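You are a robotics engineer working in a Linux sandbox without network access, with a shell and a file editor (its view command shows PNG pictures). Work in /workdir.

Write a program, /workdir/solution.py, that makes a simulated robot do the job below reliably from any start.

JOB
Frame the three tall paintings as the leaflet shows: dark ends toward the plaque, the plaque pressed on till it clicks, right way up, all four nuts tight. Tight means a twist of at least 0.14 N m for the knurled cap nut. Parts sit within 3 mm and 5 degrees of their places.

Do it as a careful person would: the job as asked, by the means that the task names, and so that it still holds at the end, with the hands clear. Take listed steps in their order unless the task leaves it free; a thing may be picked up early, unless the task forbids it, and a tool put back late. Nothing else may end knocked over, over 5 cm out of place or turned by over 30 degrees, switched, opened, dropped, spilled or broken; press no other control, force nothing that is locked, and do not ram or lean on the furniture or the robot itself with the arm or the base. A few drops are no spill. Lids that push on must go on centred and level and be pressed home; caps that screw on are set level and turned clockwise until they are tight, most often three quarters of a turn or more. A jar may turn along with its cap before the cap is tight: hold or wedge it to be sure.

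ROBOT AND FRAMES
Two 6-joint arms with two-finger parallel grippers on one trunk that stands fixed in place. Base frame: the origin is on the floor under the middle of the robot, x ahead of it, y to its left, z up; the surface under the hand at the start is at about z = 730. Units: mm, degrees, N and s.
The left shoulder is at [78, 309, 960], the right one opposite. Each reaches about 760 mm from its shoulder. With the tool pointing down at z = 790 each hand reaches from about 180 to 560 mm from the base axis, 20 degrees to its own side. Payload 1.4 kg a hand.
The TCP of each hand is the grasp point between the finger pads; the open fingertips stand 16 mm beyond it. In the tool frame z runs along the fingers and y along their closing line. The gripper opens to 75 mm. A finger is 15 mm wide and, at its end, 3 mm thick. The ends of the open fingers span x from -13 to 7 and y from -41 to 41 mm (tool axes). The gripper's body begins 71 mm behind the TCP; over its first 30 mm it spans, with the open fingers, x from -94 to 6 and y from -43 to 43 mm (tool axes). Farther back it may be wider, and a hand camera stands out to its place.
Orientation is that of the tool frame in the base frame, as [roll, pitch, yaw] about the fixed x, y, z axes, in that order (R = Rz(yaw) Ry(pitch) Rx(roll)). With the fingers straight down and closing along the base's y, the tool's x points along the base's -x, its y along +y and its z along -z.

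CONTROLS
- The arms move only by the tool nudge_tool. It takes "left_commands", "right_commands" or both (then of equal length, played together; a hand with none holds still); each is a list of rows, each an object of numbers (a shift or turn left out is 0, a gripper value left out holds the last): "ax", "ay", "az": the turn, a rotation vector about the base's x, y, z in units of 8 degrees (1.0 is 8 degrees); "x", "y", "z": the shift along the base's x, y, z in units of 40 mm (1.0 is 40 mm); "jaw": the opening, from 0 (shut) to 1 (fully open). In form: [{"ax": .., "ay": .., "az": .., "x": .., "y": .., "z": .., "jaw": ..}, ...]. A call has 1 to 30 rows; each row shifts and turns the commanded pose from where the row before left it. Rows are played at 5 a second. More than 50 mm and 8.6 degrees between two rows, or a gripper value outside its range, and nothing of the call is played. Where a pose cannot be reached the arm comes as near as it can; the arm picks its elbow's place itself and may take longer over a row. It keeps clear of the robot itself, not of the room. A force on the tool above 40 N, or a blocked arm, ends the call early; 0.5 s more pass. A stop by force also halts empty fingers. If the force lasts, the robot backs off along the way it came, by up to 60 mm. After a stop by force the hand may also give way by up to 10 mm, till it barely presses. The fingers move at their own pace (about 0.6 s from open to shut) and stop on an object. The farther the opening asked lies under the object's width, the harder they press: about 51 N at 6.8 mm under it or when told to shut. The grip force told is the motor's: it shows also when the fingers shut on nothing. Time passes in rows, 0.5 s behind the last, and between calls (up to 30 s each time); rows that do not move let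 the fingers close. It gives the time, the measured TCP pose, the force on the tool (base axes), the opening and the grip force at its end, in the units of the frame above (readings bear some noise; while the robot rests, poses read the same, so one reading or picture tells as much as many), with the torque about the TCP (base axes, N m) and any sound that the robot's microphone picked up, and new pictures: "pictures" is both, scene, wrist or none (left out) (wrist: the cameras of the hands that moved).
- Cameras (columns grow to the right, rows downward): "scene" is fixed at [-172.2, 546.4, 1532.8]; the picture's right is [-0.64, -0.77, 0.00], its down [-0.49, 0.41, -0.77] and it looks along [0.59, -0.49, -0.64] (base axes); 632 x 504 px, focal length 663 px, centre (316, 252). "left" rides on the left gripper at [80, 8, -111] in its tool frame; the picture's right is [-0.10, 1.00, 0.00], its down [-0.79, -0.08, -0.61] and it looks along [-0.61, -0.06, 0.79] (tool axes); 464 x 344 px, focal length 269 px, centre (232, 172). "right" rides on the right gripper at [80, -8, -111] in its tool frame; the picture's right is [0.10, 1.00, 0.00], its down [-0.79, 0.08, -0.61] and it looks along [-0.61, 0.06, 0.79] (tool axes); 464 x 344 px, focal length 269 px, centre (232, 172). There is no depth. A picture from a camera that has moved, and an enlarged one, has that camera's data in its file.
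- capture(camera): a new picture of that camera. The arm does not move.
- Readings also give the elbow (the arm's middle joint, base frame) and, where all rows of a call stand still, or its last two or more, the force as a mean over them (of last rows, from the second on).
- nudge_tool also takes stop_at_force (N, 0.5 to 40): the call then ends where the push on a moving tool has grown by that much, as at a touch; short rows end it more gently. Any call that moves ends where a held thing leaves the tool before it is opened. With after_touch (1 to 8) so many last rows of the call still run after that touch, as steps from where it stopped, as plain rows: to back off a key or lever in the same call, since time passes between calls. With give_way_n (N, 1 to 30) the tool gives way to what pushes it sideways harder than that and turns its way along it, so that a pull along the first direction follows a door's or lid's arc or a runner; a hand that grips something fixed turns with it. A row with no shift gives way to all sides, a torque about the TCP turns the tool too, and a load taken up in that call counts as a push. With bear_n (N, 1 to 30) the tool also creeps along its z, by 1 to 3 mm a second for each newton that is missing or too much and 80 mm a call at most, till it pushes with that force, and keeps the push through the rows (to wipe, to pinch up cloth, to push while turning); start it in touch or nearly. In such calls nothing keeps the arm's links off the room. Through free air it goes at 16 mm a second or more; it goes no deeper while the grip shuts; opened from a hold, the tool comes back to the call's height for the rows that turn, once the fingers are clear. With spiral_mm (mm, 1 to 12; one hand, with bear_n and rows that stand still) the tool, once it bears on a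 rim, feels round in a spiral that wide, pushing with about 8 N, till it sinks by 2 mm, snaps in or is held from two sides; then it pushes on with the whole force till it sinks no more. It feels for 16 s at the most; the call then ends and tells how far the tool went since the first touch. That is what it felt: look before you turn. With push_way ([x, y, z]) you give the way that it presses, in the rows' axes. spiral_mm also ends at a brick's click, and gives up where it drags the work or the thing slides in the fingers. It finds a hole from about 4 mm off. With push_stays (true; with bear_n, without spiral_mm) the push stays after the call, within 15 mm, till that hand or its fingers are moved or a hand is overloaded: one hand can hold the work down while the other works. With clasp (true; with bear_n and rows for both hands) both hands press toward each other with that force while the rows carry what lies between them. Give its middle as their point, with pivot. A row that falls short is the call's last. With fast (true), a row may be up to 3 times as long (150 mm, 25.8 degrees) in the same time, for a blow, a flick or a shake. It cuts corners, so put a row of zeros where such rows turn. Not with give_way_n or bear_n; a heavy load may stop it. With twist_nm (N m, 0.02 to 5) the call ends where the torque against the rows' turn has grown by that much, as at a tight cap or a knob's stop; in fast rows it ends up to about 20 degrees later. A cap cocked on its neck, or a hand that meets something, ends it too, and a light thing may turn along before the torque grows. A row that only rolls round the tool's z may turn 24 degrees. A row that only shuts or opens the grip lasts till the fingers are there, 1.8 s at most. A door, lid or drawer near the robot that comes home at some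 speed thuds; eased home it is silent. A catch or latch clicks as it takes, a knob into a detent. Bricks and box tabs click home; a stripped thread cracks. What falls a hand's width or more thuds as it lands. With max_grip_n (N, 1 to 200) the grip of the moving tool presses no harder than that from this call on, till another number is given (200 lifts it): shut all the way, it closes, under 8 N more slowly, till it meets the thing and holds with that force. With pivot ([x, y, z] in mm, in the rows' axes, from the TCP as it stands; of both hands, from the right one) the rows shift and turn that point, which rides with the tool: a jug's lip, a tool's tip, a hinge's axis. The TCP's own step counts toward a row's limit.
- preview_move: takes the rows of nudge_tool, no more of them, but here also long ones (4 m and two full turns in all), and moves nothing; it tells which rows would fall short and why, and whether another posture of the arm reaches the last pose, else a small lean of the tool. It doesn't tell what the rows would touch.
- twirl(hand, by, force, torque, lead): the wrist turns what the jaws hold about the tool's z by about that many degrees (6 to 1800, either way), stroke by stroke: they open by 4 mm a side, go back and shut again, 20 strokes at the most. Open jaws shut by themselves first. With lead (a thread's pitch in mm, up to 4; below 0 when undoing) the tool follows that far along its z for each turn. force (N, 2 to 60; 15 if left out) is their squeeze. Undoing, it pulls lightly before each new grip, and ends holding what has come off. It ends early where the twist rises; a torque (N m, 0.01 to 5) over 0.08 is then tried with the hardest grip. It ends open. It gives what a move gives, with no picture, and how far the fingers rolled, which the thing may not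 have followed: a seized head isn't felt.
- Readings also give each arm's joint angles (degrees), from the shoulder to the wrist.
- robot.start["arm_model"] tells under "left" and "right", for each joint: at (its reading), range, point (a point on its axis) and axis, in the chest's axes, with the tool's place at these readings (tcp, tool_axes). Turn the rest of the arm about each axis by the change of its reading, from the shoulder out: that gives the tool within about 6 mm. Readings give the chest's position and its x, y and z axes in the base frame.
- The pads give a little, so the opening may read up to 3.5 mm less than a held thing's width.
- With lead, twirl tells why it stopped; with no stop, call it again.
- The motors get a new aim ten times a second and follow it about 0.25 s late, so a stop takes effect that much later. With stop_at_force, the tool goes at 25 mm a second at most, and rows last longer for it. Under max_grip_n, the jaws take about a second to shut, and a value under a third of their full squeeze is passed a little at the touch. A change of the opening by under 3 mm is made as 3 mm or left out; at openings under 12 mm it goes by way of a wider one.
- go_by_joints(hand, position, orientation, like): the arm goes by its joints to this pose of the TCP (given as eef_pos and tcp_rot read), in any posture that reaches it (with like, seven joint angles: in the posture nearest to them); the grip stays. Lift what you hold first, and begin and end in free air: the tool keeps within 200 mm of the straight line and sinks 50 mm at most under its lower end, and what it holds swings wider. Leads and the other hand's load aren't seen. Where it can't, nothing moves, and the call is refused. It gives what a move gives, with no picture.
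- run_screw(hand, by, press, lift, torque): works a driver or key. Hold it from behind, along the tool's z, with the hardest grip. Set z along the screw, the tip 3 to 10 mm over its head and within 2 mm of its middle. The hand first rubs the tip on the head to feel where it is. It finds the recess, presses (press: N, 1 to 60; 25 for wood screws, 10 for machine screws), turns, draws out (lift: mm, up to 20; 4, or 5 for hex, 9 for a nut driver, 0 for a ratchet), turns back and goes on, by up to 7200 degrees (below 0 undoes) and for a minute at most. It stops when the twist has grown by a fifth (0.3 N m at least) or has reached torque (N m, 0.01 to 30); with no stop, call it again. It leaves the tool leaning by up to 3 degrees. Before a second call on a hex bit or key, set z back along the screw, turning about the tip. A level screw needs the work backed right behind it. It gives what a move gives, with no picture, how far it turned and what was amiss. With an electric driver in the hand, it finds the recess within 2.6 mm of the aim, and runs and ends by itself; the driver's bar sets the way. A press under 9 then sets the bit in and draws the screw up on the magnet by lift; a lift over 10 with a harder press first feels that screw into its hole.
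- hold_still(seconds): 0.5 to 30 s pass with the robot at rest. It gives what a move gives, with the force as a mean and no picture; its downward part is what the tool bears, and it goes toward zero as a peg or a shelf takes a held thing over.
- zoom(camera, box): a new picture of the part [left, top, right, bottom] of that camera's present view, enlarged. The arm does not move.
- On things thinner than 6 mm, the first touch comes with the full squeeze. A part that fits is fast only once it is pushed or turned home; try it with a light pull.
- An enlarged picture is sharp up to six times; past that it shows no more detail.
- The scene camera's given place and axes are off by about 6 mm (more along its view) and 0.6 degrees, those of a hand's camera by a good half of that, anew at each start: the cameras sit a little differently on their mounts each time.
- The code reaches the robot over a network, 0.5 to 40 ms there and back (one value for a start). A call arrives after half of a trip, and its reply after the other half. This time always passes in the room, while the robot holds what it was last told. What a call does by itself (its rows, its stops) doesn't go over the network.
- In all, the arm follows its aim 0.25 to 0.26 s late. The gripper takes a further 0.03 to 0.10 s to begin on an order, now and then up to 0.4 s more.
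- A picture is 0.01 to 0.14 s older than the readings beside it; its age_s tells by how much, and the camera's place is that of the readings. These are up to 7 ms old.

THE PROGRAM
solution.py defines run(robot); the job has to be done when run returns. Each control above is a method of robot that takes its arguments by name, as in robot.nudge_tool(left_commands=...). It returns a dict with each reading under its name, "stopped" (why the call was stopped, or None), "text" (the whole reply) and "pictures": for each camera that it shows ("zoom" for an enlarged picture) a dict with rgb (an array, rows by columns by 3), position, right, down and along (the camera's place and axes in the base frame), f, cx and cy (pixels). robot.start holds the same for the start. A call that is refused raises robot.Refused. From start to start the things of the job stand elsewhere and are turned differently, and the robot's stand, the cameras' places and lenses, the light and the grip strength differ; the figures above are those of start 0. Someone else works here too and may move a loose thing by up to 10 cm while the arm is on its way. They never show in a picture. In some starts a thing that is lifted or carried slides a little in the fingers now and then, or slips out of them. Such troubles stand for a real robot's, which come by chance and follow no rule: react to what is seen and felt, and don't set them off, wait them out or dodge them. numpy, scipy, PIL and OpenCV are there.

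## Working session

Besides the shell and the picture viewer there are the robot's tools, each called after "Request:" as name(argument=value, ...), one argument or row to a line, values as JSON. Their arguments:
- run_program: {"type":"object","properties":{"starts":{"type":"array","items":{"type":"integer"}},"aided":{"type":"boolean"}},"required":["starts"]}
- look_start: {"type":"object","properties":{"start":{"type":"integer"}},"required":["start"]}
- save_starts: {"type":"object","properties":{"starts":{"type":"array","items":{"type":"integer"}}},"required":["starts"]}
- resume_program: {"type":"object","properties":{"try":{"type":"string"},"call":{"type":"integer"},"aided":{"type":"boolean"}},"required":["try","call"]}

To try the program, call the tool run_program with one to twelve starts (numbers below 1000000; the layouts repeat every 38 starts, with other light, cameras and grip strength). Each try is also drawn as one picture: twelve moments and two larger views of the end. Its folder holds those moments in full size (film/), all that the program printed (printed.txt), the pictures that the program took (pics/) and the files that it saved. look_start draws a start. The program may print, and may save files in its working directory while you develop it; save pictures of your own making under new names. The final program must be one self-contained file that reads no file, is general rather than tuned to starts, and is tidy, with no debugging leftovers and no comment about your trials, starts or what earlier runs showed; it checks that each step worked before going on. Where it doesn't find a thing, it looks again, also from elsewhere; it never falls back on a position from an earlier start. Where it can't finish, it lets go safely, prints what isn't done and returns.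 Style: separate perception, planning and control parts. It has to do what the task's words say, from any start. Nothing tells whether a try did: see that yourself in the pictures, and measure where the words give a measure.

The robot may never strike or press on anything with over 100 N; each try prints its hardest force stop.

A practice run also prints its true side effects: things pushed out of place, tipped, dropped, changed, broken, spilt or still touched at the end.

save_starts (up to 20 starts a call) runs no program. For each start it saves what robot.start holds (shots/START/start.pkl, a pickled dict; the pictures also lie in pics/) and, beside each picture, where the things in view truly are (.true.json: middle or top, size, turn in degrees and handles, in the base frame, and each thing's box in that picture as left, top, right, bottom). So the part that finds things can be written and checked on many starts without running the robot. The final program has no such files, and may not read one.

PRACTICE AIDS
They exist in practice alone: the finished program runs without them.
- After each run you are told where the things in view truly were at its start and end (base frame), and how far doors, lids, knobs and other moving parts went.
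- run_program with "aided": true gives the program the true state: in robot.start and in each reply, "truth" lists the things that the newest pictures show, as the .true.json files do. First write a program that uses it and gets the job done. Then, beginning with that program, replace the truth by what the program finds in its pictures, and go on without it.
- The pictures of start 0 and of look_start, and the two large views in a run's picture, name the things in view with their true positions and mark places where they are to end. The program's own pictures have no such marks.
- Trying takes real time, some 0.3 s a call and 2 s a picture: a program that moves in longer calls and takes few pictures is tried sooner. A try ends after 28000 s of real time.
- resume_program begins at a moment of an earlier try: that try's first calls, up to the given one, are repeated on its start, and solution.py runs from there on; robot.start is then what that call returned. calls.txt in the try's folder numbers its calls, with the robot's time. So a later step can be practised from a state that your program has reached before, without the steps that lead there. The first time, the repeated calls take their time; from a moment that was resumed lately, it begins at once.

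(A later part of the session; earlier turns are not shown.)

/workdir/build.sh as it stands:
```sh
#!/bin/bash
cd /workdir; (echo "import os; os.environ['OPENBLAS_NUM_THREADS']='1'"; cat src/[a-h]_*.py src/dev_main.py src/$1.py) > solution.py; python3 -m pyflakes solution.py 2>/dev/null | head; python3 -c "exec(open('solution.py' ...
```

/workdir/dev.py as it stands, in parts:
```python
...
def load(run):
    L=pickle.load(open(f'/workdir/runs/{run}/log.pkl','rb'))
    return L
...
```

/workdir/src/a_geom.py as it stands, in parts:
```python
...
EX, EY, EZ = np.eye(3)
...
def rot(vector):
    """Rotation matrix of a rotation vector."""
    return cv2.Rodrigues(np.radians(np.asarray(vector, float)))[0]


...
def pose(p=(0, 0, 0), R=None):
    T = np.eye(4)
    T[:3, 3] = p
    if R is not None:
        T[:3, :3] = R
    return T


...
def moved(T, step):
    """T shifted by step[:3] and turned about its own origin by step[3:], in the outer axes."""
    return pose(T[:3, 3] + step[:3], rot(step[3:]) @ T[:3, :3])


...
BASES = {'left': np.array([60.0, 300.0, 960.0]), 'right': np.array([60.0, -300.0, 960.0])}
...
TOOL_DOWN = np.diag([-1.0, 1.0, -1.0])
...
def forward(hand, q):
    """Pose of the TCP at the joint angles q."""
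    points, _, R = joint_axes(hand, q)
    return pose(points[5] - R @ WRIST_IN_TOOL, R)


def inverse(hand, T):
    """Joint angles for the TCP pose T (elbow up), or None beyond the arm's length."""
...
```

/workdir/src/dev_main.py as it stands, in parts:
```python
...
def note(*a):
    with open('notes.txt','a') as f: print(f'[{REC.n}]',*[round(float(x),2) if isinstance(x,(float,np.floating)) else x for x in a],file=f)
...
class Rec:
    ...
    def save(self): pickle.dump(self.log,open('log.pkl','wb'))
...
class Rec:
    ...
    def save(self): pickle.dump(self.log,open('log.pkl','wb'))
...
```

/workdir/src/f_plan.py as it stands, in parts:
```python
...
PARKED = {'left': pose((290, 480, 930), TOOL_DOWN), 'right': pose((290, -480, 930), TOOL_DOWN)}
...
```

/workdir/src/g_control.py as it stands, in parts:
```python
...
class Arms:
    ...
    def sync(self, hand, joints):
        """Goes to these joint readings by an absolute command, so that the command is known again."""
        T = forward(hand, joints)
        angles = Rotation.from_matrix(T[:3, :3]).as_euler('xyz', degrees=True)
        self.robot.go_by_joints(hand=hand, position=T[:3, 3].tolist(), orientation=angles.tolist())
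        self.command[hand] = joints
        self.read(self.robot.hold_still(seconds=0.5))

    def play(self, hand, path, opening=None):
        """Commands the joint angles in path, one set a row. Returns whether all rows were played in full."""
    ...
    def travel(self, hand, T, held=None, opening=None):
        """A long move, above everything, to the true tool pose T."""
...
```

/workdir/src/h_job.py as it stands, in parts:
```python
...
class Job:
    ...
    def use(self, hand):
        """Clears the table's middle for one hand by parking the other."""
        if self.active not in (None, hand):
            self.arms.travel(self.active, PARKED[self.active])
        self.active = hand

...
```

```bash
cd /workdir; cat src/f_plan.py
```

```text
# ======================================================================
# Planning: where each part belongs, how to hold it and how to get it there
# ======================================================================


class Slot(NamedTuple):
    """A part's place on the board, and the height of its origin when it first meets what it goes onto."""
    kind: str
    local: np.ndarray
    entry: float


SLOTS = ([Slot('cleat', flat_pose(x, 10, BOARD_TOP, 90), PEG_TOP) for x in COLUMNS]
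         + [Slot(colour + ' painting', flat_pose(x, 10, BOARD_TOP + 7, 90), BOARD_TOP + 14)
            for colour, x in zip(('orange', 'pink', 'blue'), COLUMNS)]
         + [Slot('plaque', flat_pose(0, PLAQUE_Y, BOARD_TOP), PIN_TOP)]
         + [Slot('long rail', flat_pose(0, y, BOARD_TOP), STUD_TOP) for y in (STUD_Y, -STUD_Y)]
         + [Slot('short rail', flat_pose(x, 0, BOARD_TOP, 90), STUD_TOP - 12) for x in (STUD_X, -STUD_X)]
         + [Slot('nut', flat_pose(x, y, BOARD_TOP + 24), STUD_TOP)
            for x, y in ((STUD_X, STUD_Y), (-STUD_X, -STUD_Y), (-STUD_X, STUD_Y), (STUD_X, -STUD_Y))])

LEANS = (0, 8, 16, 24, 32, -10, -20, -30)
GRIP_DEPTH = {'cleat': 10, 'plaque': 9, 'rail': 11, 'nut': 13.5}
CARRY_HEIGHT, BODY_FRONT, STROKE = 62.0, 165.0, 60.0
PARKED = {'left': pose((290, 480, 930), TOOL_DOWN), 'right': pose((290, -480, 930), TOOL_DOWN)}


class Grasp(NamedTuple):
    """A hand, its tool pose in the part's frame, the part's width between the fingers and their opening before."""
    cost: float
    hand: str
    local: np.ndarray
    width: float
    opening: float


class Leg(NamedTuple):
    cost: float
    grasp: Grasp
    goal: np.ndarray


def pinches(tip, up, closing, width, cost):
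    """Grasps from the side up, at all leans about the closing line, with the fingertips as low as the point tip."""
    upright = np.c_[np.cross(up, closing), closing, -up]
    for lean, hand in itertools.product(LEANS, BASES):
        R = upright @ rot(EY * -lean)
        origin = tip + up * 7.25 * abs(np.sin(np.radians(lean))) - R @ (-1.25, 0, FINGER_TIP)
        yield Grasp(cost + ((lean - 4) / 20) ** 2 * (1 + (lean < 0)), hand, pose(origin, R), width, width + 6)


def grasps(kind, T):
    """The ways to take a part that lies at T. Long parts are held so that the camera sees their near end."""
    size, vertical = SHAPES[kind].size, T[2, :3]
    k = np.abs(vertical).argmax()
    up = np.eye(3)[k] * np.sign(vertical[k])
    closings = [side * axis for axis in np.eye(3) for side in (1, -1) if axis @ up == 0 and axis @ size < 62]
    if kind == 'nut' and k == 2:
        closings = [rot(EZ * yaw) @ EX for yaw in range(0, 360, 20)]
    elif kind == 'nut':
        up = unit(vertical * (1, 1, 0))
        closings = [np.cross(EZ, up), np.cross(up, EZ)]
    found = []
    for closing in closings:
        back = np.cross(up, closing)
        height, width, length = (np.linalg.norm(size * axis) for axis in (up, closing, back))
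        tip = EZ * size[2] / 2 + up * (height / 2 - min(GRIP_DEPTH.get(family(kind), 11), height - 2.5))
        for shift, cost in ((max(length / 2 - 53, 0), 0), (length / 2 - 35, 0.6))[:1 + (length > 100)]:
            found += pinches(tip + shift * back, up, closing, width, cost + 0.5 * (width > length + 1))
    return found


def alike(kind, T):
    """The poses in which a part looks as it does at T."""
    period = {'nut': 20, 'cleat': 180, 'rail': 180}.get(family(kind), 360)
    return [T @ flat_pose(0, 0, 0, yaw) for yaw in range(0, 360, period)]


def lowest(kind, T):
    return apply(T, SHAPES[kind].points)[:, 2].min()


def carry_lift(kind, T):
    """How far a part at T must rise to clear everything."""
    return max(TABLE_Z + CARRY_HEIGHT - lowest(kind, T), 20)


def reach_cost(world, hand, T):
    """How awkward the true tool pose T is for the arm; infinite where it can't be taken."""
    q = world.tools[hand].rough_reading_for(T)
    if q is None or apply(T, HAND_BULK)[:, 0].min() < BODY_FRONT:
        return np.inf
    margin = np.minimum(q - JOINT_LOW, JOINT_HIGH - q) - (0, 0, 6, 0, 0, 0)
    return np.inf if margin.min() < 2 else float((np.maximum(1 - margin / (20, 20, 30, 12, 20, 25), 0) ** 2).sum())


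class Scene:
    """What stands in the way of a hand that works on one thing."""

    def __init__(self, world, thing):
        self.world, self.thing = world, thing
        self.bodies = [(shape, inv(T)) for shape, T in world.bodies(thing)]
        self.ground = [(shape, inv(T)) for name, (shape, T) in world.fixtures.items() if name != 'mat']

    @staticmethod
    def gap(bodies, points):
        near = [(shape, back) for shape, back in bodies
                if (np.abs(apply(back, points[0])) < shape.size / 2 + 250).all()]
        return min([shape.distance(apply(back, points)) for shape, back in near], default=99)

    def room(self, T, opening):
        """The room that the fingers have beside things; none where the hand meets the table or its bulk anything."""
        fingers, bulk = apply(T, finger_points(opening)), apply(T, HAND_BULK)
        if (min(fingers[:, 2].min() - TABLE_Z, self.gap(self.ground, fingers)) < 1
                or min(bulk[:, 2].min() - TABLE_Z, self.gap(self.bodies + self.ground, bulk)) < 7):
            return 0
        return self.gap(self.bodies, fingers)

    def best_opening(self, T, width):
        """The most room that the open fingers can have on both their sides, and the opening for it."""
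        return max((min(self.room(T, width + 2 * gap), gap), width + 2 * gap) for gap in (7, 5, 4, 2.5))

    def reach(self, grasp, T, lift):
        tool = T @ grasp.local
        cost = reach_cost(self.world, grasp.hand, tool)
        return cost if cost == np.inf else cost + reach_cost(self.world, grasp.hand, raised(tool, lift)) / 2

    def usable(self, options, T):
        """The grasps that fit a part at T, each with its best opening; the easiest first."""
        lift, found = carry_lift(self.thing.kind, T), []
        for grasp in options:
            cost = self.reach(grasp, T, lift)
            if cost < np.inf:
                room, opening = self.best_opening(T @ grasp.local, grasp.width)
                if room > 1:
                    found.append(grasp._replace(cost=grasp.cost + cost + 2 / room, opening=opening))
        return sorted(found, key=lambda grasp: grasp.cost)

    def best_leg(self, options, goals, bound=np.inf, stroke=0):
        """The cheapest leg to one of the goals, or None. From there the part must be able to turn by stroke."""
        best, lift = None, carry_lift(self.thing.kind, goals[0])
        for grasp, goal in itertools.product(options, goals):
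            if grasp.cost >= bound:
                break
            cost = grasp.cost + self.reach(grasp, goal, lift)
            if cost < bound and stroke:
                cost += self.reach(grasp, goal @ flat_pose(0, 0, 0, stroke), 0)
            if cost < bound:
                room = self.room(goal @ grasp.local, grasp.width + 5)
                cost += 1 / room if room > 0.5 else np.inf
            if cost < bound:
                best, bound = Leg(cost, grasp, goal), cost
        return best


def resting_places(world, thing, turns, keep_out):
    """Free level places on the mat or a tray for the thing, in one of the orientations turns; the nearest first."""
    cells = {name: footprint(*body) for name, body in world.fixtures.items()}
    tray = cells['green tray'] | cells['yellow tray']
    level = (tray | cells['mat']) & (cv2.morphologyEx(np.uint8(tray), cv2.MORPH_GRADIENT, np.ones((7, 7))) == 0)
    taken = [footprint(shape, T, 0) for shape, T in world.bodies(thing) + keep_out] + [cells['leaflet']]
    level, free = (MAP_STEP * cv2.distanceTransform(np.uint8(mask), cv2.DIST_L2, 3)
                   for mask in (level, ~np.any(taken, axis=0)))
    middles = np.argwhere(level[::8, ::8] > 0) * 8
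    body = (grid(np.linspace(-0.5, 0.5, 15), (-0.5, 0, 0.5), (-0.5, 0.5))) * thing.shape.size
    places = []
    for R in turns:
        under = np.clip(middles[:, None] + (body @ R.T)[:, :2] / MAP_STEP, 0, np.array(MAP_X.shape) - 1).astype(int)
        space = free[under[..., 0], under[..., 1]].min(1)
        fits = (level[under[..., 0], under[..., 1]].min(1) > 0) & (space > 14)
        for (i, j), gap in zip(middles[fits], space[fits]):
            T = pose((MAP_X[i, j], MAP_Y[i, j], 0) - R[:, 2] * thing.shape.size[2] / 2, R)
            places.append((np.hypot(*(T[:2, 3] - thing.T[:2, 3])) / 400 + 20 / min(gap, 40), T, tray[i, j]))
    places.sort(key=lambda place: place[0])
    return [(cost, raised(T, TABLE_Z + TRAY_TOP * on_tray - lowest(thing.kind, T))) for cost, T, on_tray in places]


def upright(thing):
    return tilt_of(thing.T) < 40


def righted(thing):
    """Orientations in which a thing that is let go falls upright or, from its back, onto its side."""
    R = thing.T[:3, :3]
    if upright(thing):
        return [np.eye(3)]
    if tilt_of(thing.T) > 135:
        return [R @ rot(axis * turn) for axis in (EX, EY) for turn in (55, -55) if axis is EX or thing.kind == 'nut']
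    return [rot(unit(np.cross(R[:, 2], EZ)) * (tilt_of(thing.T) - left)) @ R for left in (26,)]


def plan_rest(world, thing, picks, onward=None, keep_out=()):
    """A leg to a free place, from which one of the grasps onward, if given, can take the thing again."""
    scene, best, tried = Scene(world, thing), None, 0
    round_part = thing.kind == 'nut' and upright(thing)
    turns = [rot(EZ * yaw) @ R for R in righted(thing) for yaw in range(0, 360, 360 if round_part else 30)]
    for cost, T in resting_places(world, thing, turns, list(keep_out)):
        bound, goals = best.cost if best else np.inf, alike(thing.kind, T) if round_part else [T]
        if tried > 60 or cost >= bound:
            break
        if onward:
            second = scene.best_leg(onward, alike(thing.kind, T), bound - cost)
            if not second:
                continue
            cost += second.cost
        first = scene.best_leg(picks, goals, bound - cost)
        best = first._replace(cost=first.cost + cost) if first else best
        tried += best is not None
    return best


def varied(options, count):
    """The first grasps of each hand that differ in more than their turn about a nut's axis."""
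    chosen = {}
    for grasp in options:
        key = grasp.hand, round(grasp.local[2, 2], 2), round(grasp.local[2, 0], 2), round(np.hypot(*grasp.local[:2, 3]))
        chosen.setdefault(key, grasp)
    return list(chosen.values())[:count]


def plan_leg(world, thing, slot):
    """The next leg of a part's way to its slot, and whether it ends there."""
    scene, goal = Scene(world, thing), world.board.T @ slot.local
    picks = scene.usable(grasps(thing.kind, thing.T), thing.T)
    if not upright(thing):
        return plan_rest(world, thing, picks), False
    if thing.kind == 'nut':
        picks = varied(picks, 12)
    direct = scene.best_leg(picks, alike(thing.kind, goal), stroke=-STROKE * (thing.kind == 'nut'))
    if direct and direct.cost < 6:
        return direct, True
    onward = [grasp._replace(cost=leg.cost) for grasp in grasps(thing.kind, goal)
              for leg in [scene.best_leg([grasp], [goal], stroke=-STROKE * (thing.kind == 'nut'))] if leg]
    onward.sort(key=lambda grasp: grasp.cost)
    relay = onward and plan_rest(world, thing, picks[:12], varied(onward, 6) if thing.kind == 'nut' else onward[:10])
    return (direct, True) if direct and not (relay and relay.cost < direct.cost + 2) else (relay or None, False)


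def vantage(world, hand, point, yaw, lean, distance):
    """A tool pose from which the hand's camera looks at a point, leaning no more than it must; or None."""
    camera = camera_in_tool(hand)
    ahead = camera[:3, 3] + distance * unit(camera[:3, 2] + 0.17 * camera[:3, 1])
    for tried in range(lean, 40, 3):
        R = rot(EZ * yaw) @ rot(EY * -tried) @ TOOL_DOWN
        T = pose(point - R @ ahead, R)
        if reach_cost(world, hand, T) < 1:
            return T
    return None


def table_edge(world):
    shape, T = world.fixtures['mat']
    return apply(T, shape.corners())[:, 0].min() - 22


def board_hull(start, end):
    """Bodies that cover the board's way between two poses."""
    step = step_between(start, end)
    return [(SHAPES['board'], moved(start, step * share)) for share in np.linspace(0, 1, 8)]


def working_pose(world):
    """Where to slide the board: near the robot, wholly on the table and between the trays."""
    T, shape = world.board.T, world.board.shape
    trays = [(body, inv(at)) for name, (body, at) in world.fixtures.items() if name.endswith('tray')]
    outline = shape.points[shape.points[:, 2] == 2]
    skew, options = wrap(yaw_of(T), 90), []
    for share, y in itertools.product((0, 0.5, 1), np.arange(-40, 41, 5) + world.fixtures['mat'][1][1, 3]):
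        goal = flat_pose(0, y, TABLE_Z, yaw_of(T) - share * skew)
        goal[0, 3] = max(table_edge(world) + 4 - apply(goal, outline)[:, 0].min(), 385)
        gap = min(Scene.gap(trays, apply(at, outline)) for _, at in board_hull(T, goal)[3:])
        studs = apply(goal, grid((-STUD_X, STUD_X), (-STUD_Y, STUD_Y), [0]))[:, :2]
        far = max(min(np.linalg.norm(stud - base[:2]) for base in BASES.values()) for stud in studs)
        options.append((far / 20 - min(gap, 14) + abs(share * skew) / 20 + abs(y - T[1, 3]) / 40, goal))
    return min(options, key=lambda option: option[0])[1]


def plan_slide(world, goal):
    """A leg that takes the board by two of its pegs and slides it to goal."""
    board = world.board
    scene = Scene(world, board)
    studs = [(block_shape((8, 8, STUD_TOP), 1000), flat_pose(x, y, 0)) for x, y, _ in grid((-STUD_X, STUD_X), (-STUD_Y, STUD_Y), [0])]
    legs = []
    for x, y, side in itertools.product((-32, 32), PEG_ROWS, (-1, 1)):
        for grasp in pinches(np.array([x, y, BOARD_TOP + 2.5]), EZ, side * EX, 70, 0):
            cost = grasp.cost + scene.reach(grasp, board.T, 50) + scene.reach(grasp, goal, 50)
            if cost < np.inf:
                legs.append(Leg(cost, grasp._replace(opening=FULL_OPENING), goal))
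    for leg in sorted(legs, key=lambda leg: leg.cost):
        hand = apply(leg.grasp.local, np.r_[finger_points(FULL_OPENING), HAND_BULK])
        if (min(scene.room(T @ leg.grasp.local, FULL_OPENING) for T in (board.T, goal)) > 4
                and Scene.gap([(shape, inv(T)) for shape, T in studs], hand) > 8):
            return leg
    return None


def safe_path(world, hand, start, end, held):
    """Joint readings from start to end that keep the hand, and the points that it holds, off table, leaflet and robot."""
    tool, points = world.tools[hand], np.r_[finger_points(FULL_OPENING), HAND_BULK, held]
    leaflet = inv(world.fixtures['leaflet'][1]) if 'leaflet' in world.fixtures else pose((-9999, 0, 0))

    def excess(q):
        p = apply(tool.true_pose(q, np.zeros(6)), points)
        x, y, _ = apply(leaflet, p).T
        return np.maximum([TABLE_Z + CARRY_HEIGHT - p[:, 2].min(), BODY_FRONT - p[:, 0].min(),
                           np.minimum(x + 65, 340 - np.abs(y)).max()], 0)

    step = step_between(forward(hand, start), forward(hand, end))
    count = int(max(np.linalg.norm(step[:3]) / 24, np.linalg.norm(step[3:]) / 5, np.abs(end - start).max() / 5)) + 2
    first, last, path = excess(start), excess(end), []
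    for share in (1 - np.cos(np.linspace(0, np.pi, count + 1)[1:])) / 2:
        q = start + share * (end - start)
        low, near, far = np.maximum(excess(q) - first - share * (last - first), 0)
        clear = inverse(hand, shifted(forward(hand, q), (near - far, 0, low)))
        path.append(q if clear is None else clear)
    return path
```

```bash
cd /workdir; cat src/g_control.py src/h_job.py
```

```text
# ======================================================================
# Control: moving soft, sticky joints to where the cameras say the hand must be
# ======================================================================

# Per joint, in degrees, for moves up and down: how far it stays behind its command, and the least one-row kick that moves it.
LAG_UP, LAG_DOWN = np.array([0.22, 1.15, 0.55, 0.7, 0.6, 0.52]), np.array([0.22, 1.4, 0.9, 0.74, 0.6, 0.52])
KICK_UP, KICK_DOWN = np.array([0.22, 2.15, 0.9, 0.98, 0.95, 0.76]), np.array([0.22, 2.6, 1.8, 1.1, 0.95, 0.83])
KICK_YIELD = np.array([1, 0.6, 0.42, 0.4, 0.34, 0.36])
SCATTER = np.array([0.08, 0.12, 0.25, 0.12, 0.06, 0.07])
STIFFNESS = np.radians([80, 80, 80, 40, 10, 10])
SHAKE = np.array([(0, 0, 0, a, b, c) for a, b, c in ((1, 1, 0), (-1, 0, 1), (0, -1, -1), (-1, 1, 0), (1, 0, -1), (0, -1, 1))]) * (0, 0, 0, 1.7, 1.6, 1.2)
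ROW_UNITS = np.array([40, 40, 40, 8, 8, 8])


def lead(move):
    return np.where(move > 0, LAG_UP, -LAG_DOWN)


def gauge(T, at, tolerances, slant=(0, 0)):
    """Measures a step of the tool pose T in tolerances of the pose at; steps along the slant count as upright ones."""
    shear = np.eye(6)
    shear[:2, 2] = -np.asarray(slant)
    return np.diag(1 / np.asarray(tolerances, float)) @ both(at[:3, :3].T) @ shear @ lever(T, at)


class Arms:
    def __init__(self, robot, world):
        self.robot, self.world = robot, world
        self.command, self.opening, self.reply = {}, {}, None
        self.read(robot.start)

    def read(self, reply):
        self.reply = reply
        for hand, tool in self.world.tools.items():
            R = Rotation.from_euler('xyz', reply[hand + '_tcp_rot'], degrees=True).as_matrix()
            joints = inverse(hand, pose(reply[hand + '_eef_pos'], R))
            tool.joints = tool.joints if joints is None else joints
            tool.lag = self.command.setdefault(hand, tool.joints) - tool.joints
            self.opening[hand] = reply[hand + '_opening']

    def sync(self, hand, joints):
        """Goes to these joint readings by an absolute command, so that the command is known again."""
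        T = forward(hand, joints)
        angles = Rotation.from_matrix(T[:3, :3]).as_euler('xyz', degrees=True)
        self.robot.go_by_joints(hand=hand, position=T[:3, 3].tolist(), orientation=angles.tolist())
        self.command[hand] = joints
        self.read(self.robot.hold_still(seconds=0.5))

    def play(self, hand, path, opening=None):
        """Commands the joint angles in path, one set a row. Returns whether all rows were played in full."""
        rows, last = [], forward(hand, self.command[hand])
        path = np.clip(path, JOINT_LOW - 1, JOINT_HIGH + 1)
        for q in path:
            step = step_between(last, forward(hand, q))
            parts = int(max(np.linalg.norm(step[:3]) / 48, np.linalg.norm(step[3:]) / 8.3)) + 1
            rows += [dict(zip(('x', 'y', 'z', 'ax', 'ay', 'az'), (step / parts / ROW_UNITS).tolist())) for _ in range(parts)]
            last = forward(hand, q)
        if opening is not None:
            rows[0]['jaw'] = float(np.clip(opening / FULL_OPENING, 0, 1))
        self.command[hand] = path[-1]
        for first in range(0, len(rows), 30):
            self.read(self.robot.nudge_tool(**{hand + '_commands': rows[first:first + 30]}))
            if self.reply['stopped'] or 'short' in self.reply['text'].replace('short frame rail', ''):
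                self.sync(hand, self.world.tools[hand].joints)
                return False
        return True

    def look(self, hand):
        reply = self.robot.capture(camera=hand)
        tool = self.world.tools[hand]
        return View(hand, reply['pictures'][hand], tool.joints, tool.lag, self.opening[hand])

    def close_up(self, hand, view, points):
        """An enlarged picture of some points of the present view, or None where they aren't in it."""
        uv = view.project(points)[0]
        half = max(np.ptp(uv, axis=0).max() * 0.6, 30)
        middle = np.clip(uv.mean(0), half, view.size - half)
        if half > 160 or not view.shows(points).any():
            return None
        picture = self.robot.zoom(camera=hand, box=np.r_[middle - half, middle + half].astype(int).tolist())['pictures']['zoom']
        return self.world.aim(View(hand, picture, view.joints, view.lag, self.opening[hand]))

    def travel(self, hand, T, held=None, opening=None):
        """A long move, above everything, to the true tool pose T."""
        tool = self.world.tools[hand]
        end = tool.reading_for(T, np.zeros(6))
        if end is None:
            return False
        points = apply(held.local, held.shape.corners()) if held else np.zeros((0, 3))
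        path = safe_path(self.world, hand, tool.joints, end, points)
        ahead = lead(end - tool.joints) * (np.abs(end - tool.joints) > 0.2)
        return self.play(hand, [q + ahead for q in [tool.joints] + path + [end] * 2], opening)

    def glide(self, hand, T, pace=10.0):
        """A straight move to the true tool pose T, good to a few millimetres."""
        tool = self.world.tools[hand]
        end = tool.reading_for(T, np.zeros(6))
        if end is None:
            return False
        start, ahead = forward(hand, tool.joints), lead(end - tool.joints) * (np.abs(end - tool.joints) > 0.2)
        step = step_between(start, forward(hand, end))
        count = int(max(np.linalg.norm(step[:3]) / pace, np.linalg.norm(step[3:]) / 5)) + 1
        path = [inverse(hand, moved(start, step * k / count)) for k in range(count)] + [end] * 2
        return self.play(hand, [q + ahead for q in path if q is not None] + [end])

    def miss(self, hand, T, measure):
        return measure @ step_between(self.world.tools[hand].T, T)

    def steer(self, hand, T, measure, extra=0.0):
        """One small move towards T with those joints that are worth their scatter. Returns what each was to move."""
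        q, miss = self.world.tools[hand].joints, self.miss(hand, T, measure)
        J, options = measure @ jacobian(hand, q), []
        for used in grid(*[(0, 1)] * 6)[1:]:
            move = np.linalg.solve((J * used).T @ (J * used) + 0.02 * np.eye(6), (J * used).T @ miss)
            options.append((np.sum((J @ move - miss) ** 2) + 0.7 * np.sum((J * used * SCATTER) ** 2), move))
        move = min(options, key=lambda option: option[0])[1]
        kicked = (np.abs(move) < 0.6) & (np.arange(6) > 0)
        kick = np.sign(move) * (np.where(move > 0, KICK_UP, KICK_DOWN) + extra + np.abs(move) / KICK_YIELD)
        ahead, count = lead(move) * (move != 0) * ~kicked, int(np.abs(move).max() / 1.5) + 1
        path = [q + ahead + move * ~kicked * min(k / count, 1) for k in range(count + 3)]
        path[count // 2 + 1] = np.where(kicked, q + kick, path[count // 2 + 1])
        self.play(hand, path + [q + move + ahead * np.eye(6)[0]])
        return move

    def servo(self, hand, T, measure, tries=8):
        """Steers until the readings put the tool within the tolerances of T. Returns whether they do."""
        tool, extra = self.world.tools[hand], np.zeros(6)
        for _ in range(tries):
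            if np.linalg.norm(self.miss(hand, T, measure)) < 1:
                return True
            before = tool.joints
            move = self.steer(hand, T, measure, extra)
            extra += 0.3 * np.clip((move - tool.joints + before) * np.sign(move) / 0.25, -1, 1)
        return np.linalg.norm(self.miss(hand, T, measure)) < 1

    def slant(self, hand, at):
        """The sideways shift of the pose at for each millimetre that the shoulder alone lifts it."""
        tool = self.world.tools[hand]
        way = (lever(tool.T, at) @ jacobian(hand, tool.joints))[:3, 1]
        return way[:2] / way[2]

    def press(self, hand, drop, force, at, shake=False):
        """Lowers the tool from the shoulder by drop, then bears down with force at the pose at."""
        tool = self.world.tools[hand]
        q, sink = tool.joints, -(lever(tool.T, at) @ jacobian(hand, tool.joints))[2]
        down = q + np.eye(6)[1] * (LAG_UP[1] + drop / sink[1])
        strain = np.degrees(sink) * force / 1000 / STIFFNESS
        count = int(force / 3) + 1
        path = [down] * 2 * (drop > 0) + [down + strain * (k + 1) / count for k in range(count)]
        return self.play(hand, path + list(path[-1] + SHAKE) * shake + [path[-1]] * 2)

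    def relax(self, hand, opening=None):
        """Takes the strain out of the arm, then sets the fingers."""
        joints = self.world.tools[hand].joints
        self.play(hand, [joints])
        if opening is not None:
            self.grip(hand, opening)

    def grip(self, hand, opening):
        self.play(hand, [self.command[hand]] * 2, opening)


# ======================================================================
# The job
# ======================================================================

# Points on the right half of the table that the survey looks at, with the hand's yaw and lean; the left half mirrors them.
SURVEY = [(330, -430, -20, -15), (520, -430, -10, 0), (520, -220, 5, 0), (330, -220, 10, -15), (350, -20, 30, -10),
          (500, 0, 30, 0), (440, 0, 85, -20), (450, -130, 85, -20), (460, -260, 85, -20), (460, -380, 80, -20),
          (440, -490, 70, -20)]
PAD = pose((-2, 0, 10))


def levelled(T):
    return flat_pose(*T[:3, 3], yaw_of(T)) if tilt_of(T) < 5 else T


class Job:
    def __init__(self, robot):
        self.world = World()
        self.arms = Arms(robot, self.world)
        self.active = None

    def use(self, hand):
        """Clears the table's middle for one hand by parking the other."""
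        if self.active not in (None, hand):
            self.arms.travel(self.active, PARKED[self.active])
        self.active = hand

    def survey(self):
        views = []
        for hand, side in (('left', -1), ('right', 1)):
            self.use(hand)
            for x, y, yaw, lean in SURVEY:
                T = vantage(self.world, hand, np.array([x, y * side, TABLE_Z + 15]), yaw * side, lean, 290)
                if T is not None and self.arms.travel(hand, T, opening=FULL_OPENING):
                    views.append(self.arms.look(hand))
        return views

    def missing(self):
        kinds = [slot.kind for slot in SLOTS]
        for thing in self.world.things[1:]:
            kinds.remove(thing.kind)
        return kinds

    def take_stock(self):
        for hand in BASES:
            self.arms.sync(hand, inverse(hand, PARKED[hand]))
        views = self.survey()
        for hand in BASES:
            self.world.fit_mount([view for view in views if view.hand == hand])
        if not calibrate_on_board(self.world, views):
            return False
        self.arms.read(self.arms.reply)
        for _ in range(2):
            find_parts(self.world, views, self.missing())
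        return find_fixtures(self.world, views)

    def watch(self, hand, *things):
        """One picture, in which the board and these things are observed. Returns their matches."""
        view = self.arms.look(hand)
        self.world.loosen(self.world.board, (0.2, 0.2, 0, 0, 0, 0.1))
        others = [thing for thing in self.world.things if thing not in things]
        near = [thing for thing in others[1:] if thing.parent is None and np.linalg.norm(thing.middle - self.world.tools[hand].T[:3, 3]) < 130]
        return self.world.absorb([view], others[:1] + near + list(things))[-len(things):]

    def pad_gauge(self, T, tolerances):
        """Tolerances at the fingertips of the tool pose T: along the pads, across them, in height, and for the turn."""
        across = unit(T[:3, 1] * (1, 1, 0))
        return gauge(T, pose(apply(T, PAD[:3, 3]), np.c_[np.cross(across, EZ), across, EZ]), (*tolerances, 3, 3, 2))

    def pick(self, thing, grasp, lift):
        hand, tool = grasp.hand, self.world.tools[grasp.hand]
        self.use(hand)
        self.arms.travel(hand, raised(levelled(thing.T) @ grasp.local, lift), opening=grasp.opening)
        self.world.loosen(thing, (2, 1, 0, 0, 0, 1 * (thing.kind != 'nut')))
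        note('hover', *self.watch(hand, thing))
        gap = (grasp.opening - grasp.width) / 2
        self.arms.glide(hand, raised(levelled(thing.T) @ grasp.local, 21))
        for height, tolerances in ((16, (4, gap / 3, 3)), (0, (1.5 if thing.kind == 'nut' else 3, max(gap / 2, 1.5), 1.5))):
            match, = self.watch(hand, thing)
            T = raised(levelled(thing.T) @ grasp.local, height)
            ok = self.arms.servo(hand, T, self.pad_gauge(T, tolerances))
            note('down', height, match, ok)
        self.watch(hand, thing)
        self.arms.relax(hand, 0)
        nominal = inv(grasp.local)
        step = step_between(nominal, inv(tool.T) @ thing.T) * (1, 0, 1, 0, 1, 0)
        if thing is not self.world.board:
            self.world.put(thing, tool, moved(nominal, step), (0.7, 0.25, 0.7, 0.5, 1.0, 0.4), PAD)
        note('grip', self.arms.opening[hand] - grasp.width, step)
        return True

    def slide_board(self):
        world, board = self.world, self.world.board
        goal = working_pose(world)
        leg = plan_slide(world, goal)
        note('slide', board.T[:3, 3], yaw_of(board.T), goal[:3, 3], yaw_of(goal))
        hand, tool = leg.grasp.hand, world.tools[leg.grasp.hand]
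        self.pick(board, leg.grasp, 50)
        held = inv(tool.T) @ board.T
        for _ in range(2):
            self.arms.glide(hand, goal @ inv(held), pace=8)
        self.arms.relax(hand, FULL_OPENING)
        T = tool.T @ held
        world.put(board, None, flat_pose(*T[:2, 3], TABLE_Z, yaw_of(T)), (3, 3, 0.15, 0.05, 0.05, 3))
        note('slid', board.T[:3, 3], yaw_of(board.T))
        self.withdraw(hand, 55)
        note('seen', *self.watch(hand, board), board.T[:3, 3], yaw_of(board.T))

    def withdraw(self, hand, lift):
        """Lifts the hand straight up, with care over the first stretch."""
        T = self.world.tools[hand].T
        for height in (7, 15):
            self.arms.steer(hand, raised(T, height), self.pad_gauge(T, (1.5, 0.7, 3)))
        self.arms.glide(hand, raised(T, lift))

    def offset(self, thing, place):
        """A part's step from its place, in the place's axes."""
        return step_between(np.eye(4), inv(self.world.board.T @ place) @ thing.T)

    def insert(self, thing, slot, leg):
        world, arms, hand = self.world, self.arms, leg.grasp.hand
        tool = world.tools[hand]
        place = min(alike(slot.kind, slot.local), key=lambda T: np.linalg.norm(step_between(world.board.T @ T, leg.goal)[3:]))
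        entry, half = slot.entry - place[2, 3], thing.shape.size[0] / 2 - 9
        tolerances = np.array([0.6, 0.6, 1.6, 1.5, min(1.5, 70 / (half + 1)), min(5, 32 / (half + 1))])

        def at(height, shift=(0, 0)):
            return shifted(world.board.T @ place, (*shift, height))

        def see(tag):
            world.loosen(thing, (0.15, 0.05, 0.15, 0.1, 0.2, 0.1), PAD)
            note(tag, *self.watch(hand, world.board, thing), self.offset(thing, place) - (0, 0, entry, 0, 0, 0))

        def top_end():
            error = self.offset(thing, place)
            return error[2] + half * abs(np.radians(error[4]))

        arms.travel(hand, at(carry_lift(slot.kind, leg.goal)) @ inv(thing.local), thing)
        see('over')
        arms.glide(hand, at(entry + 12) @ inv(thing.local))
        see('near')
        for attempt in range(6):
            slant = arms.slant(hand, at(entry))
            for _ in range(4):
                goal = at(entry + 3.5, 3.5 * slant)
                T = goal @ inv(thing.local)
                measure = gauge(T, goal, tolerances, slant)
                if _ and np.linalg.norm(arms.miss(hand, T, measure)) < 1.3:
                    break
                arms.servo(hand, T, measure)
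                see('align')
            arms.press(hand, self.offset(thing, place)[2] - entry + 1.5, 3, at(entry), shake=True)
            see('land')
            if top_end() < entry - 2:
                break
        for _ in range(8):
            height = self.offset(thing, place)[2]
            if height < 2:
                break
            goal = at(max(height - 8, -1))
            arms.steer(hand, goal @ inv(thing.local), gauge(goal @ inv(thing.local), goal, tolerances * (1.5, 1.5, 1, 1, 1, 1.5)))
            if self.offset(thing, place)[2] > height - 2:
                arms.press(hand, 2, 4, thing.T, shake=True)
            note('sink', self.offset(thing, place))
        for force in (3,) if slot.kind != 'plaque' else (8, 14, 20, 26):
            arms.press(hand, 1, force, thing.T, shake=force < 5)
            see(f'home{force}')
        opening = Scene(world, thing).best_opening(tool.T, leg.grasp.width)[1]
        arms.relax(hand, opening)
        world.put(thing, world.board, inv(world.board.T) @ thing.T, (0.7, 0.7, 1, 1, 1, 1))
        self.withdraw(hand, carry_lift(slot.kind, leg.goal))
        note('left', *self.watch(hand, thing), self.offset(thing, place))

    def fit(self, slot):
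        world = self.world
        thing = min((thing for thing in world.loose_parts() if thing.kind == slot.kind), key=lambda t: tilt_of(t.T))
        leg, final = plan_leg(world, thing, slot)
        note('=====', slot.kind, leg.grasp.hand, final, leg.cost, leg.grasp.opening)
        lift, hand = carry_lift(thing.kind, thing.T), leg.grasp.hand
        self.pick(thing, leg.grasp, lift)
        self.arms.glide(hand, raised(world.tools[hand].T, lift))
        note('lifted', *self.watch(hand, thing), step_between(inv(leg.grasp.local), thing.local))
        self.insert(thing, slot, leg)
```

```bash
cd /workdir; cat runs/014_start12/notes.txt; cat an27.py; ls runs/014_start12 runs/014_start12/film | head -50
```

```text
[276] !! zoom None ['3.78 times; it has an f, cx and cy of its own']
[276] ===== plaque right False 2.38 30.0
[278] hover 0.8
[281] down 16 0.8 True
[283] down 0 0.8 True
[286] grip -0.9 [ 1.2  0.   0.8  0.   0.5 -0. ]
[288] lifted 0.75 [ 1.1  0.1  1.  -0.   0.4  0. ]
[290] over 0.74 0.69 [-1.7 -0.8 48.6  0.4  0.6 -0.7]
[292] near 0.72 0.6 [ 1.4 -5.6 10.4 -0.2 -0.2 -0.8]
[301] align 0.76 0.67 [ 0.4  0.1  4.1  1.9 -0.  -0.4]
[310] align 0.73 0.65 [ 2.  -1.6  0.4  0.7 -0.8 -0.2]
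[319] align 0.71 0.7 [ 0.2 -0.7  1.4  1.8 -0.5 -0.5]
[328] align 0.74 0.75 [-0.2  1.8  5.9  1.9 -0.  -0.2]
[328] Traceback (most recent call last):
  File "solution.py", line 1631, in run
    job.fit(slot); checkpoint(job,slot.kind)
    ~~~~~~~^^^^^^
  File "solution.py", line 1557, in fit
    self.insert(thing, slot, leg)
    ~~~~~~~~~~~^^^^^^^^^^^^^^^^^^
  File "solution.py", line 1526, in insert
    arms.press(hand, self.offset(thing, place)[2] - entry + 1.5, 3, at(entry), shake=True)
    ~~~~~~~~~~^^^^^^^^^^^^^^^^^^^^^^^^^^^^^^^^^^^^^^^^^^^^^^^^^^^^^^^^^^^^^^^^^^^^^^^^^^^^
  File "solution.py", line 1361, in press
    path = [down] * 2 * (drop > 0) + [down + strain * (k + 1) / count for k in range(count)]
           ~~~~~~~~~~~^~~~~~~~~~~~
TypeError: can't multiply sequence by non-int of type 'numpy.bool'

from devp import *
import sys
def moves(run):
    L=pickle.load(open(f'/workdir/runs/{run}/log.pkl','rb'));cmd={};out=[]
    M=lambda r,h:pose(r[h+'_eef_pos'],Rotation.from_euler('xyz',r[h+'_tcp_rot'],degrees=True).as_matrix())
    prev=None
    for n,(name,kw,r) in L.items():
        if name=='go_by_joints':cmd[kw['hand']]=pose(kw['position'],Rotation.from_euler('xyz',kw['orientation'],degrees=True).as_matrix())
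        if name=='nudge_tool':
            for h in BASES:
                if h+'_commands' in kw:
                    c0=inverse(h,cmd[h]);C=[]
                    for row in kw[h+'_commands']:
                        cmd[h]=moved(cmd[h],np.array([row.get(k,0) for k in('x','y','z','ax','ay','az')])*[40,40,40,8,8,8]);C.append(inverse(h,cmd[h]))
                    out.append((n,h,inverse(h,M(prev,h)),c0,np.array(C),inverse(h,M(r,h))))
        if 'left_eef_pos' in r:prev=r
    return out
if __name__=='__main__':
    D=[]
    for run in sys.argv[1:]:
        tags={int(l[1:l.index(']')])-1:l.split()[1] for l in open(f'runs/{run}/notes.txt') if l[0]=='['}
        D+=[m for m in moves(run) if tags.get(m[0]) in('down','near','align','over','hover','lifted','left')]
    ims=[]
    for j in range(6):
        im=np.full((300,420,3),255,np.uint8);P=lambda x,y:(int(210+x*45),int(150-y*60))
        for g in range(-4,5):cv2.line(im,P(g,-3),P(g,3),(220,220,220));cv2.line(im,P(-5,g),P(5,g),(220,220,220))
        for n,h,q0,c0,C,q1 in D:
            x=C[-1,j]-q0[j];x=x if abs(x)<4 else np.sign(x)*(4+.2*np.log(abs(x)/4));cv2.circle(im,P(x,C[-1,j]-q1[j]),2,(200,0,0) if h=='right' else (0,0,200),-1)
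        cv2.putText(im,f'j{j+1} lag vs cmd-q0',(5,15),0,.5,(0,0,0));ims.append(im)
    mont(ims,3,'v/a.png')
runs/014_start12:
calls.txt
film
film.png
log.pkl
notes.txt
pics
plaque.pkl
printed.txt
solution.py

runs/014_start12/film:
00_0s.png
01_20s.png
02_46s.png
03_84s.png
04_113s.png
05_134s.png
06_169s.png
07_201s.png
08_250s.png
09_295s.png
10_365s.png
11_412s.png
```

```bash
cd /workdir; cat runs/012_start12/notes.txt | cut -c1-150 | head -120
```

```text
[6] !! capture None ['taken']
[8] !! capture None ['taken']
[10] !! capture None ['taken']
[12] !! capture None ['taken']
[14] !! capture None ['taken']
[16] !! capture None ['taken']
[18] !! capture None ['taken']
[20] !! capture None ['taken']
[22] !! capture None ['taken']
[25] !! capture None ['taken']
[27] !! capture None ['taken']
[29] !! capture None ['taken']
[31] !! capture None ['taken']
[33] !! capture None ['taken']
[35] !! capture None ['taken']
[37] !! capture None ['taken']
[39] !! capture None ['taken']
[41] !! capture None ['taken']
[41] stock True []
[41] CHECKPOINT stock t 59.5 cpu 18.84
[41] slide [450.8 -72.9 730. ] -85.1 [385.  -62.1 730. ] -85.1
[44] !! capture None ['taken']
[44] hover 0.73
[46] !! capture None ['taken']
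[46] down 20 0.72 [-1.3  1.4 -0.7 -0.2 -0.1  0.2]
[48] !! capture None ['taken']
[48] down 0 0.71 [-0.5  0.7 -1.7 -0.1 -0.2  0.1]
[50] !! capture None ['taken']
[50] down 0 0.73 [-0.4  0.4  0.3 -0.3 -0.2 -0.2]
[52] grip -1.0
[55] slid [395.4 -63.4 730. ] -85.76
[57] !! capture None ['taken']
[57] seen [np.float64(0.7444378453973063)] [394.6 -58.6 730. ] -73.04
[57] CHECKPOINT slid t 101.2 cpu 19.52
[57] ===== cleat right True 0.58 50.0
[59] !! capture None ['taken']
[59] hover 0.87
[61] !! capture None ['taken']
[61] down 20 0.85 [-0.   1.5 -0.2  0.  -0.   0.2]
[63] !! capture None ['taken']
[63] down 0 0.84 [ 1.8  1.5  0.8 -0.3 -0.1 -0.1]
[65] grip -1.1
[67] !! capture None ['taken']
[67] lifted 0.86 [-1.9 -0.1 -1.   0.  -0.3  0.1]
[69] !! capture None ['taken']
[69] over 0.74 0.84 [-3.   0.3 41.2  0.   0.1 -0.5] [-0.   1.8 -2.5  1.4  0.3 -0. ]
[71] !! capture None ['taken']
[71] near 0.79 0.84 [-0.6  1.1 14.3  0.3 -0.2 -0.5] [-0.   1.7 -0.1 -0.5  0.3  1. ]
[73] !! capture None ['taken']
[73] near 0.78 0.83 [-1.3 -0.2  5.8  0.1 -0.3 -0.5] [-0.   1.7 -0.8 -0.5 -0.8  0.9]
[75] !! capture None ['taken']
[75] align 0.78 0.81 [-2.  -0.7  5.6 -0.3 -0.  -0.4] [-0.1  1.8 -1.8  0.8 -0.5  0.9]
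[77] !! capture None ['taken']
[77] align 0.79 0.83 [-1.8  0.4  5.   0.2  0.3 -0.1] [-0.1  1.4 -1.3  0.6  0.4  0.6]
[79] !! capture None ['taken']
[79] align 0.78 0.83 [-1.5 -0.   4.9  0.2  0.2 -0.1] [-0.1  1.4 -1.4  0.7 -1.   0.6]
[81] !! capture None ['taken']
[81] align 0.77 0.81 [-1.5 -0.1  4.8  0.2  0.2 -0.1] [ 0.   1.5 -1.5  0.9 -0.9  0.7]
[83] !! capture None ['taken']
[83] land 0.8 0.81 [ 2.6  0.7 -0.2  0.2 -0.6  0. ] [-0.   1.6 -0.8 -0.6 -0.6  0.6]
[85] !! capture None ['taken']
[85] slide 0.79 0.8 [ 2.6  0.7 -0.2  0.2 -0.7  0.1] [-0.   2.3 -0.4 -0.3 -0.7  0.5]
[87] !! capture None ['taken']
[87] slide 0.79 0.8 [ 2.4  0.8 -0.1  0.1 -0.6  0.1] [ 0.   2.4  0.1  1.1 -0.6  0.6]
[89] !! capture None ['taken']
[89] slide 0.76 0.8 [-0.5 -0.2 -4.7  0.  -0.4  0.1] [-0.   2.5 -0.3  2.4  0.6  0.7]
[91] !! capture None ['taken']
[91] home 0.79 0.79 [ -0.   -0.4 -10.4   0.1  -0.3  -0. ] [ 0.1  2.4 -1.   2.4  0.2  0.7]
[95] !! capture None ['taken']
[95] left 0.87 [-0.3 -0.3  0.   0.2 -0.2  0.1]
[95] CHECKPOINT cleat t 141.6 cpu 20.98
[95] ===== cleat right True 0.58 50.0
[97] !! capture None ['taken']
[97] hover 0.77
[99] !! capture None ['taken']
[99] down 20 0.83 [-0.  -0.7 -1.2  0.   0.1 -0.1]
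[101] !! capture None ['taken']
[101] down 0 0.83 [ 1.3 -0.5  0.1  0.   0.1  0.2]
[103] grip -1.1
[105] !! capture None ['taken']
[105] lifted 0.86 [-1.3 -0.  -0.3  0.  -0.5 -0.1]
[107] !! capture None ['taken']
[107] over 0.69 0.86 [-0.5 -4.4 42.8 -0.1  0.1 -0.4] [ 0.6  1.5 -1.5  0.6  0.5 -0.6]
[109] !! capture None ['taken']
[109] near 0.71 0.85 [ 0.6 -0.8 13.7 -0.1 -0.2 -0.6] [ 0.3  1.4  0.3 -0.6  0.5 -0.1]
[111] !! capture None ['taken']
[111] near 0.72 0.87 [ 0.9 -0.4  5.8  0.1 -0.3 -0.2] [ 0.4  1.3  0.5 -0.7  0.5  0.5]
[113] !! capture None ['taken']
[113] align 0.74 0.87 [ 0.7 -0.1  5.8  0.2 -0.4 -0.1] [ 0.4  1.5 -1.1  0.8  0.5  0.6]
[115] !! capture None ['taken']
[115] land 0.77 0.87 [ 0.3  1.  -0.4  0.1 -0.2  0.2] [ 0.3  1.5 -1.1 -1.   0.4  0.4]
[117] !! capture None ['taken']
[117] slide 0.76 0.87 [ 0.9  0.4 -1.   0.1 -0.4  0.1] [-0.3  2.1 -0.8 -0.8 -0.2  0.6]
[119] !! capture None ['taken']
[119] slide 0.75 0.86 [ 0.3 -0.3 -7.2 -0.  -0.2  0.1] [-0.4  1.5 -0.4  0.1 -0.5  0.6]
[121] !! capture None ['taken']
[121] home 0.75 0.86 [  0.6  -0.3 -10.    0.   -0.2   0. ] [-0.3  2.1  0.1 -1.1 -0.8  0.6]
[125] !! capture None ['taken']
[125] left 0.89 [ 0.7 -0.5 -0.2  0.  -0.4  0. ]
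[125] CHECKPOINT cleat t 176.9 cpu 22.11
[125] ===== cleat right True 0.58 50.0
[127] !! capture None ['taken']
[127] hover 0.82
[129] !! capture None ['taken']
[129] down 20 0.84 [ 1.7 -0.9 -0.3 -0.   0.1  0.1]
[131] !! capture None ['taken']
[131] down 0 0.83 [ 2.8 -0.5  0.  -0.2 -0.   0.2]
[133] !! capture None ['taken']
[133] down 0 0.85 [ 2.4 -1.   0.8 -0.   0.4  0.1]
[135] grip -1.1
[137] !! capture None ['taken']
[137] lifted 0.85 [-2.6 -0.  -0.6  0.  -0.9  0. ]
[139] !! capture None ['taken']
[139] over 0.77 0.86 [-3.6 -0.1 42.6 -0.1  0.3 -0.6] [ 0.2  1.7 -1.9  0.8  0.5  0. ]
[141] !! capture None ['taken']
[141] near 0.76 0.87 [-0.7  0.4 13.9 -0.   0.1 -0.5] [ 0.2  1.4  0.4 -1.   0.5  0.9]
[143] !! capture None ['taken']
[143] near 0.79 0.88 [-0.5  0.6  6.1 -0.1 -0.3 -0.4] [ 0.1  1.5  0.2 -0.7  0.6  0.9]
[145] !! capture None ['taken']
[145] align 0.77 0.87 [-0.8  0.7  6.2 -0.  -0.4 -0.4] [ 0.   1.6 -1.4  0.8  0.6  1. ]
```

```bash
cd /workdir; cat > an29.py <<'E'
from an27 import *
np.set_printoptions(precision=2,suppress=True,linewidth=200)
L=pickle.load(open('runs/014_start12/log.pkl','rb'))
import an27
def moves2(run,job_cmd=None):
    L=pickle.load(open(f'/workdir/runs/{run}/log.pkl','rb'));out=[];prev=None
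    M=lambda r,h:pose(r[h+'_eef_pos'],Rotation.from_euler('xyz',r[h+'_tcp_rot'],degrees=True).as_matrix())
    cmd=dict(job_cmd)
    for n,(name,kw,r) in L.items():
        if name=='go_by_joints':cmd[kw['hand']]=pose(kw['position'],Rotation.from_euler('xyz',kw['orientation'],degrees=True).as_matrix())
        if name=='nudge_tool':
            for h in BASES:
                if h+'_commands' in kw:
                    c0=inverse(h,cmd[h]);C=[]
                    for row in kw[h+'_commands']:
                        cmd[h]=moved(cmd[h],np.array([row.get(k,0) for k in('x','y','z','ax','ay','az')])*[40,40,40,8,8,8]);C.append(inverse(h,cmd[h]))
                    out.append((n,h,inverse(h,M(prev,h)),c0,np.array(C),inverse(h,M(r,h))))
        if 'left_eef_pos' in r:prev=r
    return out
import types,sys
class U(pickle.Unpickler):
    def find_class(s,m,n):
        if m=='devmod': return globals().get(n) or type(n,(),{})
        return super().find_class(m,n)
job=U(open('runs/012_start12/ck_273.pkl','rb')).load()
cmd={h:forward(h,q) for h,q in job.arms.command.items()}
for n,h,q0,c0,C,q1 in moves2('014_start12',cmd):
    if n>289 and n<311:
        want=C[-1]-q0
        print(n,len(C),'want',want,'got',q1-q0,'peak',C[np.abs(C-q0).argmax(0),range(6)]-q0)
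print(q1)
E
python3 an29.py
```

```text
291 7 want [-0.03  5.48  1.62 -6.55 -0.5   0.73] got [ 0.02  4.91  3.09 -7.19 -0.59  0.07] peak [-0.03  6.63  2.17 -7.29 -1.1   1.25]
293 6 want [ 0.    1.32  0.   -2.8  -0.    0.44] got [-0.15  1.06  0.56 -3.32  0.09  0.24] peak [ 0.    2.47  0.   -3.54 -0.    1.97]
294 5 want [ 0.   -0.   -0.   -0.27  0.28  0.44] got [-0.05  0.08  0.46 -0.66  0.06  0.35] peak [ 0.   -0.   -0.   -1.47  1.78  2.22]
295 5 want [-0.   -0.25  0.    0.    0.34 -0.84] got [ 0.01 -1.01  0.28  0.05  0.43 -0.91] peak [-0.   -3.32  0.   -0.    2.23 -1.36]
296 5 want [ 0.    0.66 -0.   -0.63 -0.28  0.82] got [ 0.19  0.51  0.6  -1.17 -0.44  0.51] peak [ 0.    1.81 -0.   -1.37 -1.92  1.34]
297 5 want [-0.   -0.26 -0.    0.   -0.22 -0.46] got [ 0.03 -1.23  0.68 -0.11 -0.31 -1.14] peak [ 0.   -3.21  0.    0.   -1.54 -2.65]
298 7 want [ 0.    2.53 -3.54  3.42  0.1   1.57] got [ 0.05  1.81 -2.08  2.6  -0.01  0.98] peak [ 0.    3.68 -4.44  4.12  1.07  2.09]
299 5 want [ 0.   -0.15 -0.   -0.85 -0.    0.53] got [-0.05 -1.21  0.64 -1.33  0.04  0.33] peak [ 0.   -3.03 -0.   -1.59 -0.    2.79]
300 5 want [ 0.    0.82 -0.   -0.35  0.12 -0.  ] got [ 0.04  0.31  0.4  -0.18 -0.04 -0.23] peak [ 0.    1.97 -0.   -1.08  1.27 -0.  ]
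302 5 want [ 0.    0.23 -0.   -0.59  0.13 -0.  ] got [ 0.04  0.04  0.76 -1.02  0.04 -0.24] peak [ 0.    2.54 -0.   -2.58  1.33 -0.  ]
303 5 want [ 0.   -0.22 -0.   -0.47 -0.    0.22] got [-0.12 -1.38  0.71 -0.82  0.06 -0.01] peak [ 0.   -3.2  -0.   -1.98 -0.    1.37]
304 7 want [ 0.    2.83 -3.71  3.94  0.23  0.7 ] got [ 0.06  2.62 -2.77  3.36  0.14  0.49] peak [ 0.    3.98 -4.61  4.64  1.73  1.22]
305 5 want [ 0.   -0.43  0.   -0.45 -0.11 -0.  ] got [ 0.03 -1.58  0.56 -0.88 -0.26 -0.16] peak [ 0.   -3.5  -0.   -1.93 -1.47 -0.  ]
306 5 want [ 0.    0.95 -0.   -0.28  0.09 -0.  ] got [ 0.01  0.55  0.68 -0.51  0.01 -0.  ] peak [ 0.    2.1   0.   -1.2   1.24 -0.  ]
307 5 want [ 0.   -0.    0.   -0.63  0.11 -0.  ] got [-0.12  0.    0.38 -1.14  0.08 -0.09] peak [ 0.   -0.    0.   -1.37  1.4  -0.  ]
308 5 want [ 0.   -0.14 -0.    0.    0.32  0.37] got [ 0.14 -1.13  0.79 -0.19  0.04  0.05] peak [ 0.   -3.02 -0.    0.    2.06  2.3 ]
309 7 want [ 0.    2.36 -3.46  3.47 -0.16  0.18] got [-0.04  2.03 -2.19  2.58 -0.41  0.06] peak [ 0.    3.51 -4.36  4.17 -1.87  2.09]
[  30.93   29.48  118.08   32.79    1.26 -106.92]
```

```bash
cd /workdir; cat > src/exp10.py <<'E'
def run(robot):
    global REC
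    REC=Rec(robot); out=[]
    try:
        job=Job(REC); A=job.arms; W=job.world
        for hand in BASES: A.sync(hand, inverse(hand, PARKED[hand]))
        rng=np.random.default_rng(1)
        thr=np.array([0.5,2.4,1.5,1.05,0.95,0.8]); held=np.array([0.25,1.45,0.9,0.72,0.6,0.52])
        alt=lambda n,k=1: np.array([(-1)**(i//k) for i in range(n)])
        def pat(a,hi,lo,n,k=1,sg=(1,1,1,1,1,1)): return (np.repeat(np.linspace(hi,lo,n//k),k)*alt(n,k))[:,None]*a*sg
        P={'none':np.zeros((2,6)),'a':pat(thr,1.4,0.5,10),'b':pat(thr,1.4,0.5,10,1,(1,1,-1,1,1,1)),'c':pat(held,1.8,0.5,16,2),'d':pat(thr,1.4,0.4,20),'e':pat(thr,1.0,0.4,10),'f':pat(thr,1.4,0.5,10,1,(1,1,-1,-1,1,1))}
        for hand,T in (('right',pose((330,-80,840),rot(EZ*-70)@TOOL_DOWN)),('left',pose((480,60,840),rot(EZ*-20)@rot(EY*-10)@TOOL_DOWN))):
            job.use(hand); A.travel(hand,T); q0=A.command[hand].copy()
            for name,p in P.items():
                for i in range(9):
                    c=q0+rng.normal(0,0.4,6)
                    A.play(hand,list(c+p)+[c]); out.append((hand,name,c,W.tools[hand].joints))
        pickle.dump(out,open('out.pkl','wb'))
    except Exception: note(traceback.format_exc())
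    REC.save()
E
./build.sh exp10
```

```text
(no output)
```

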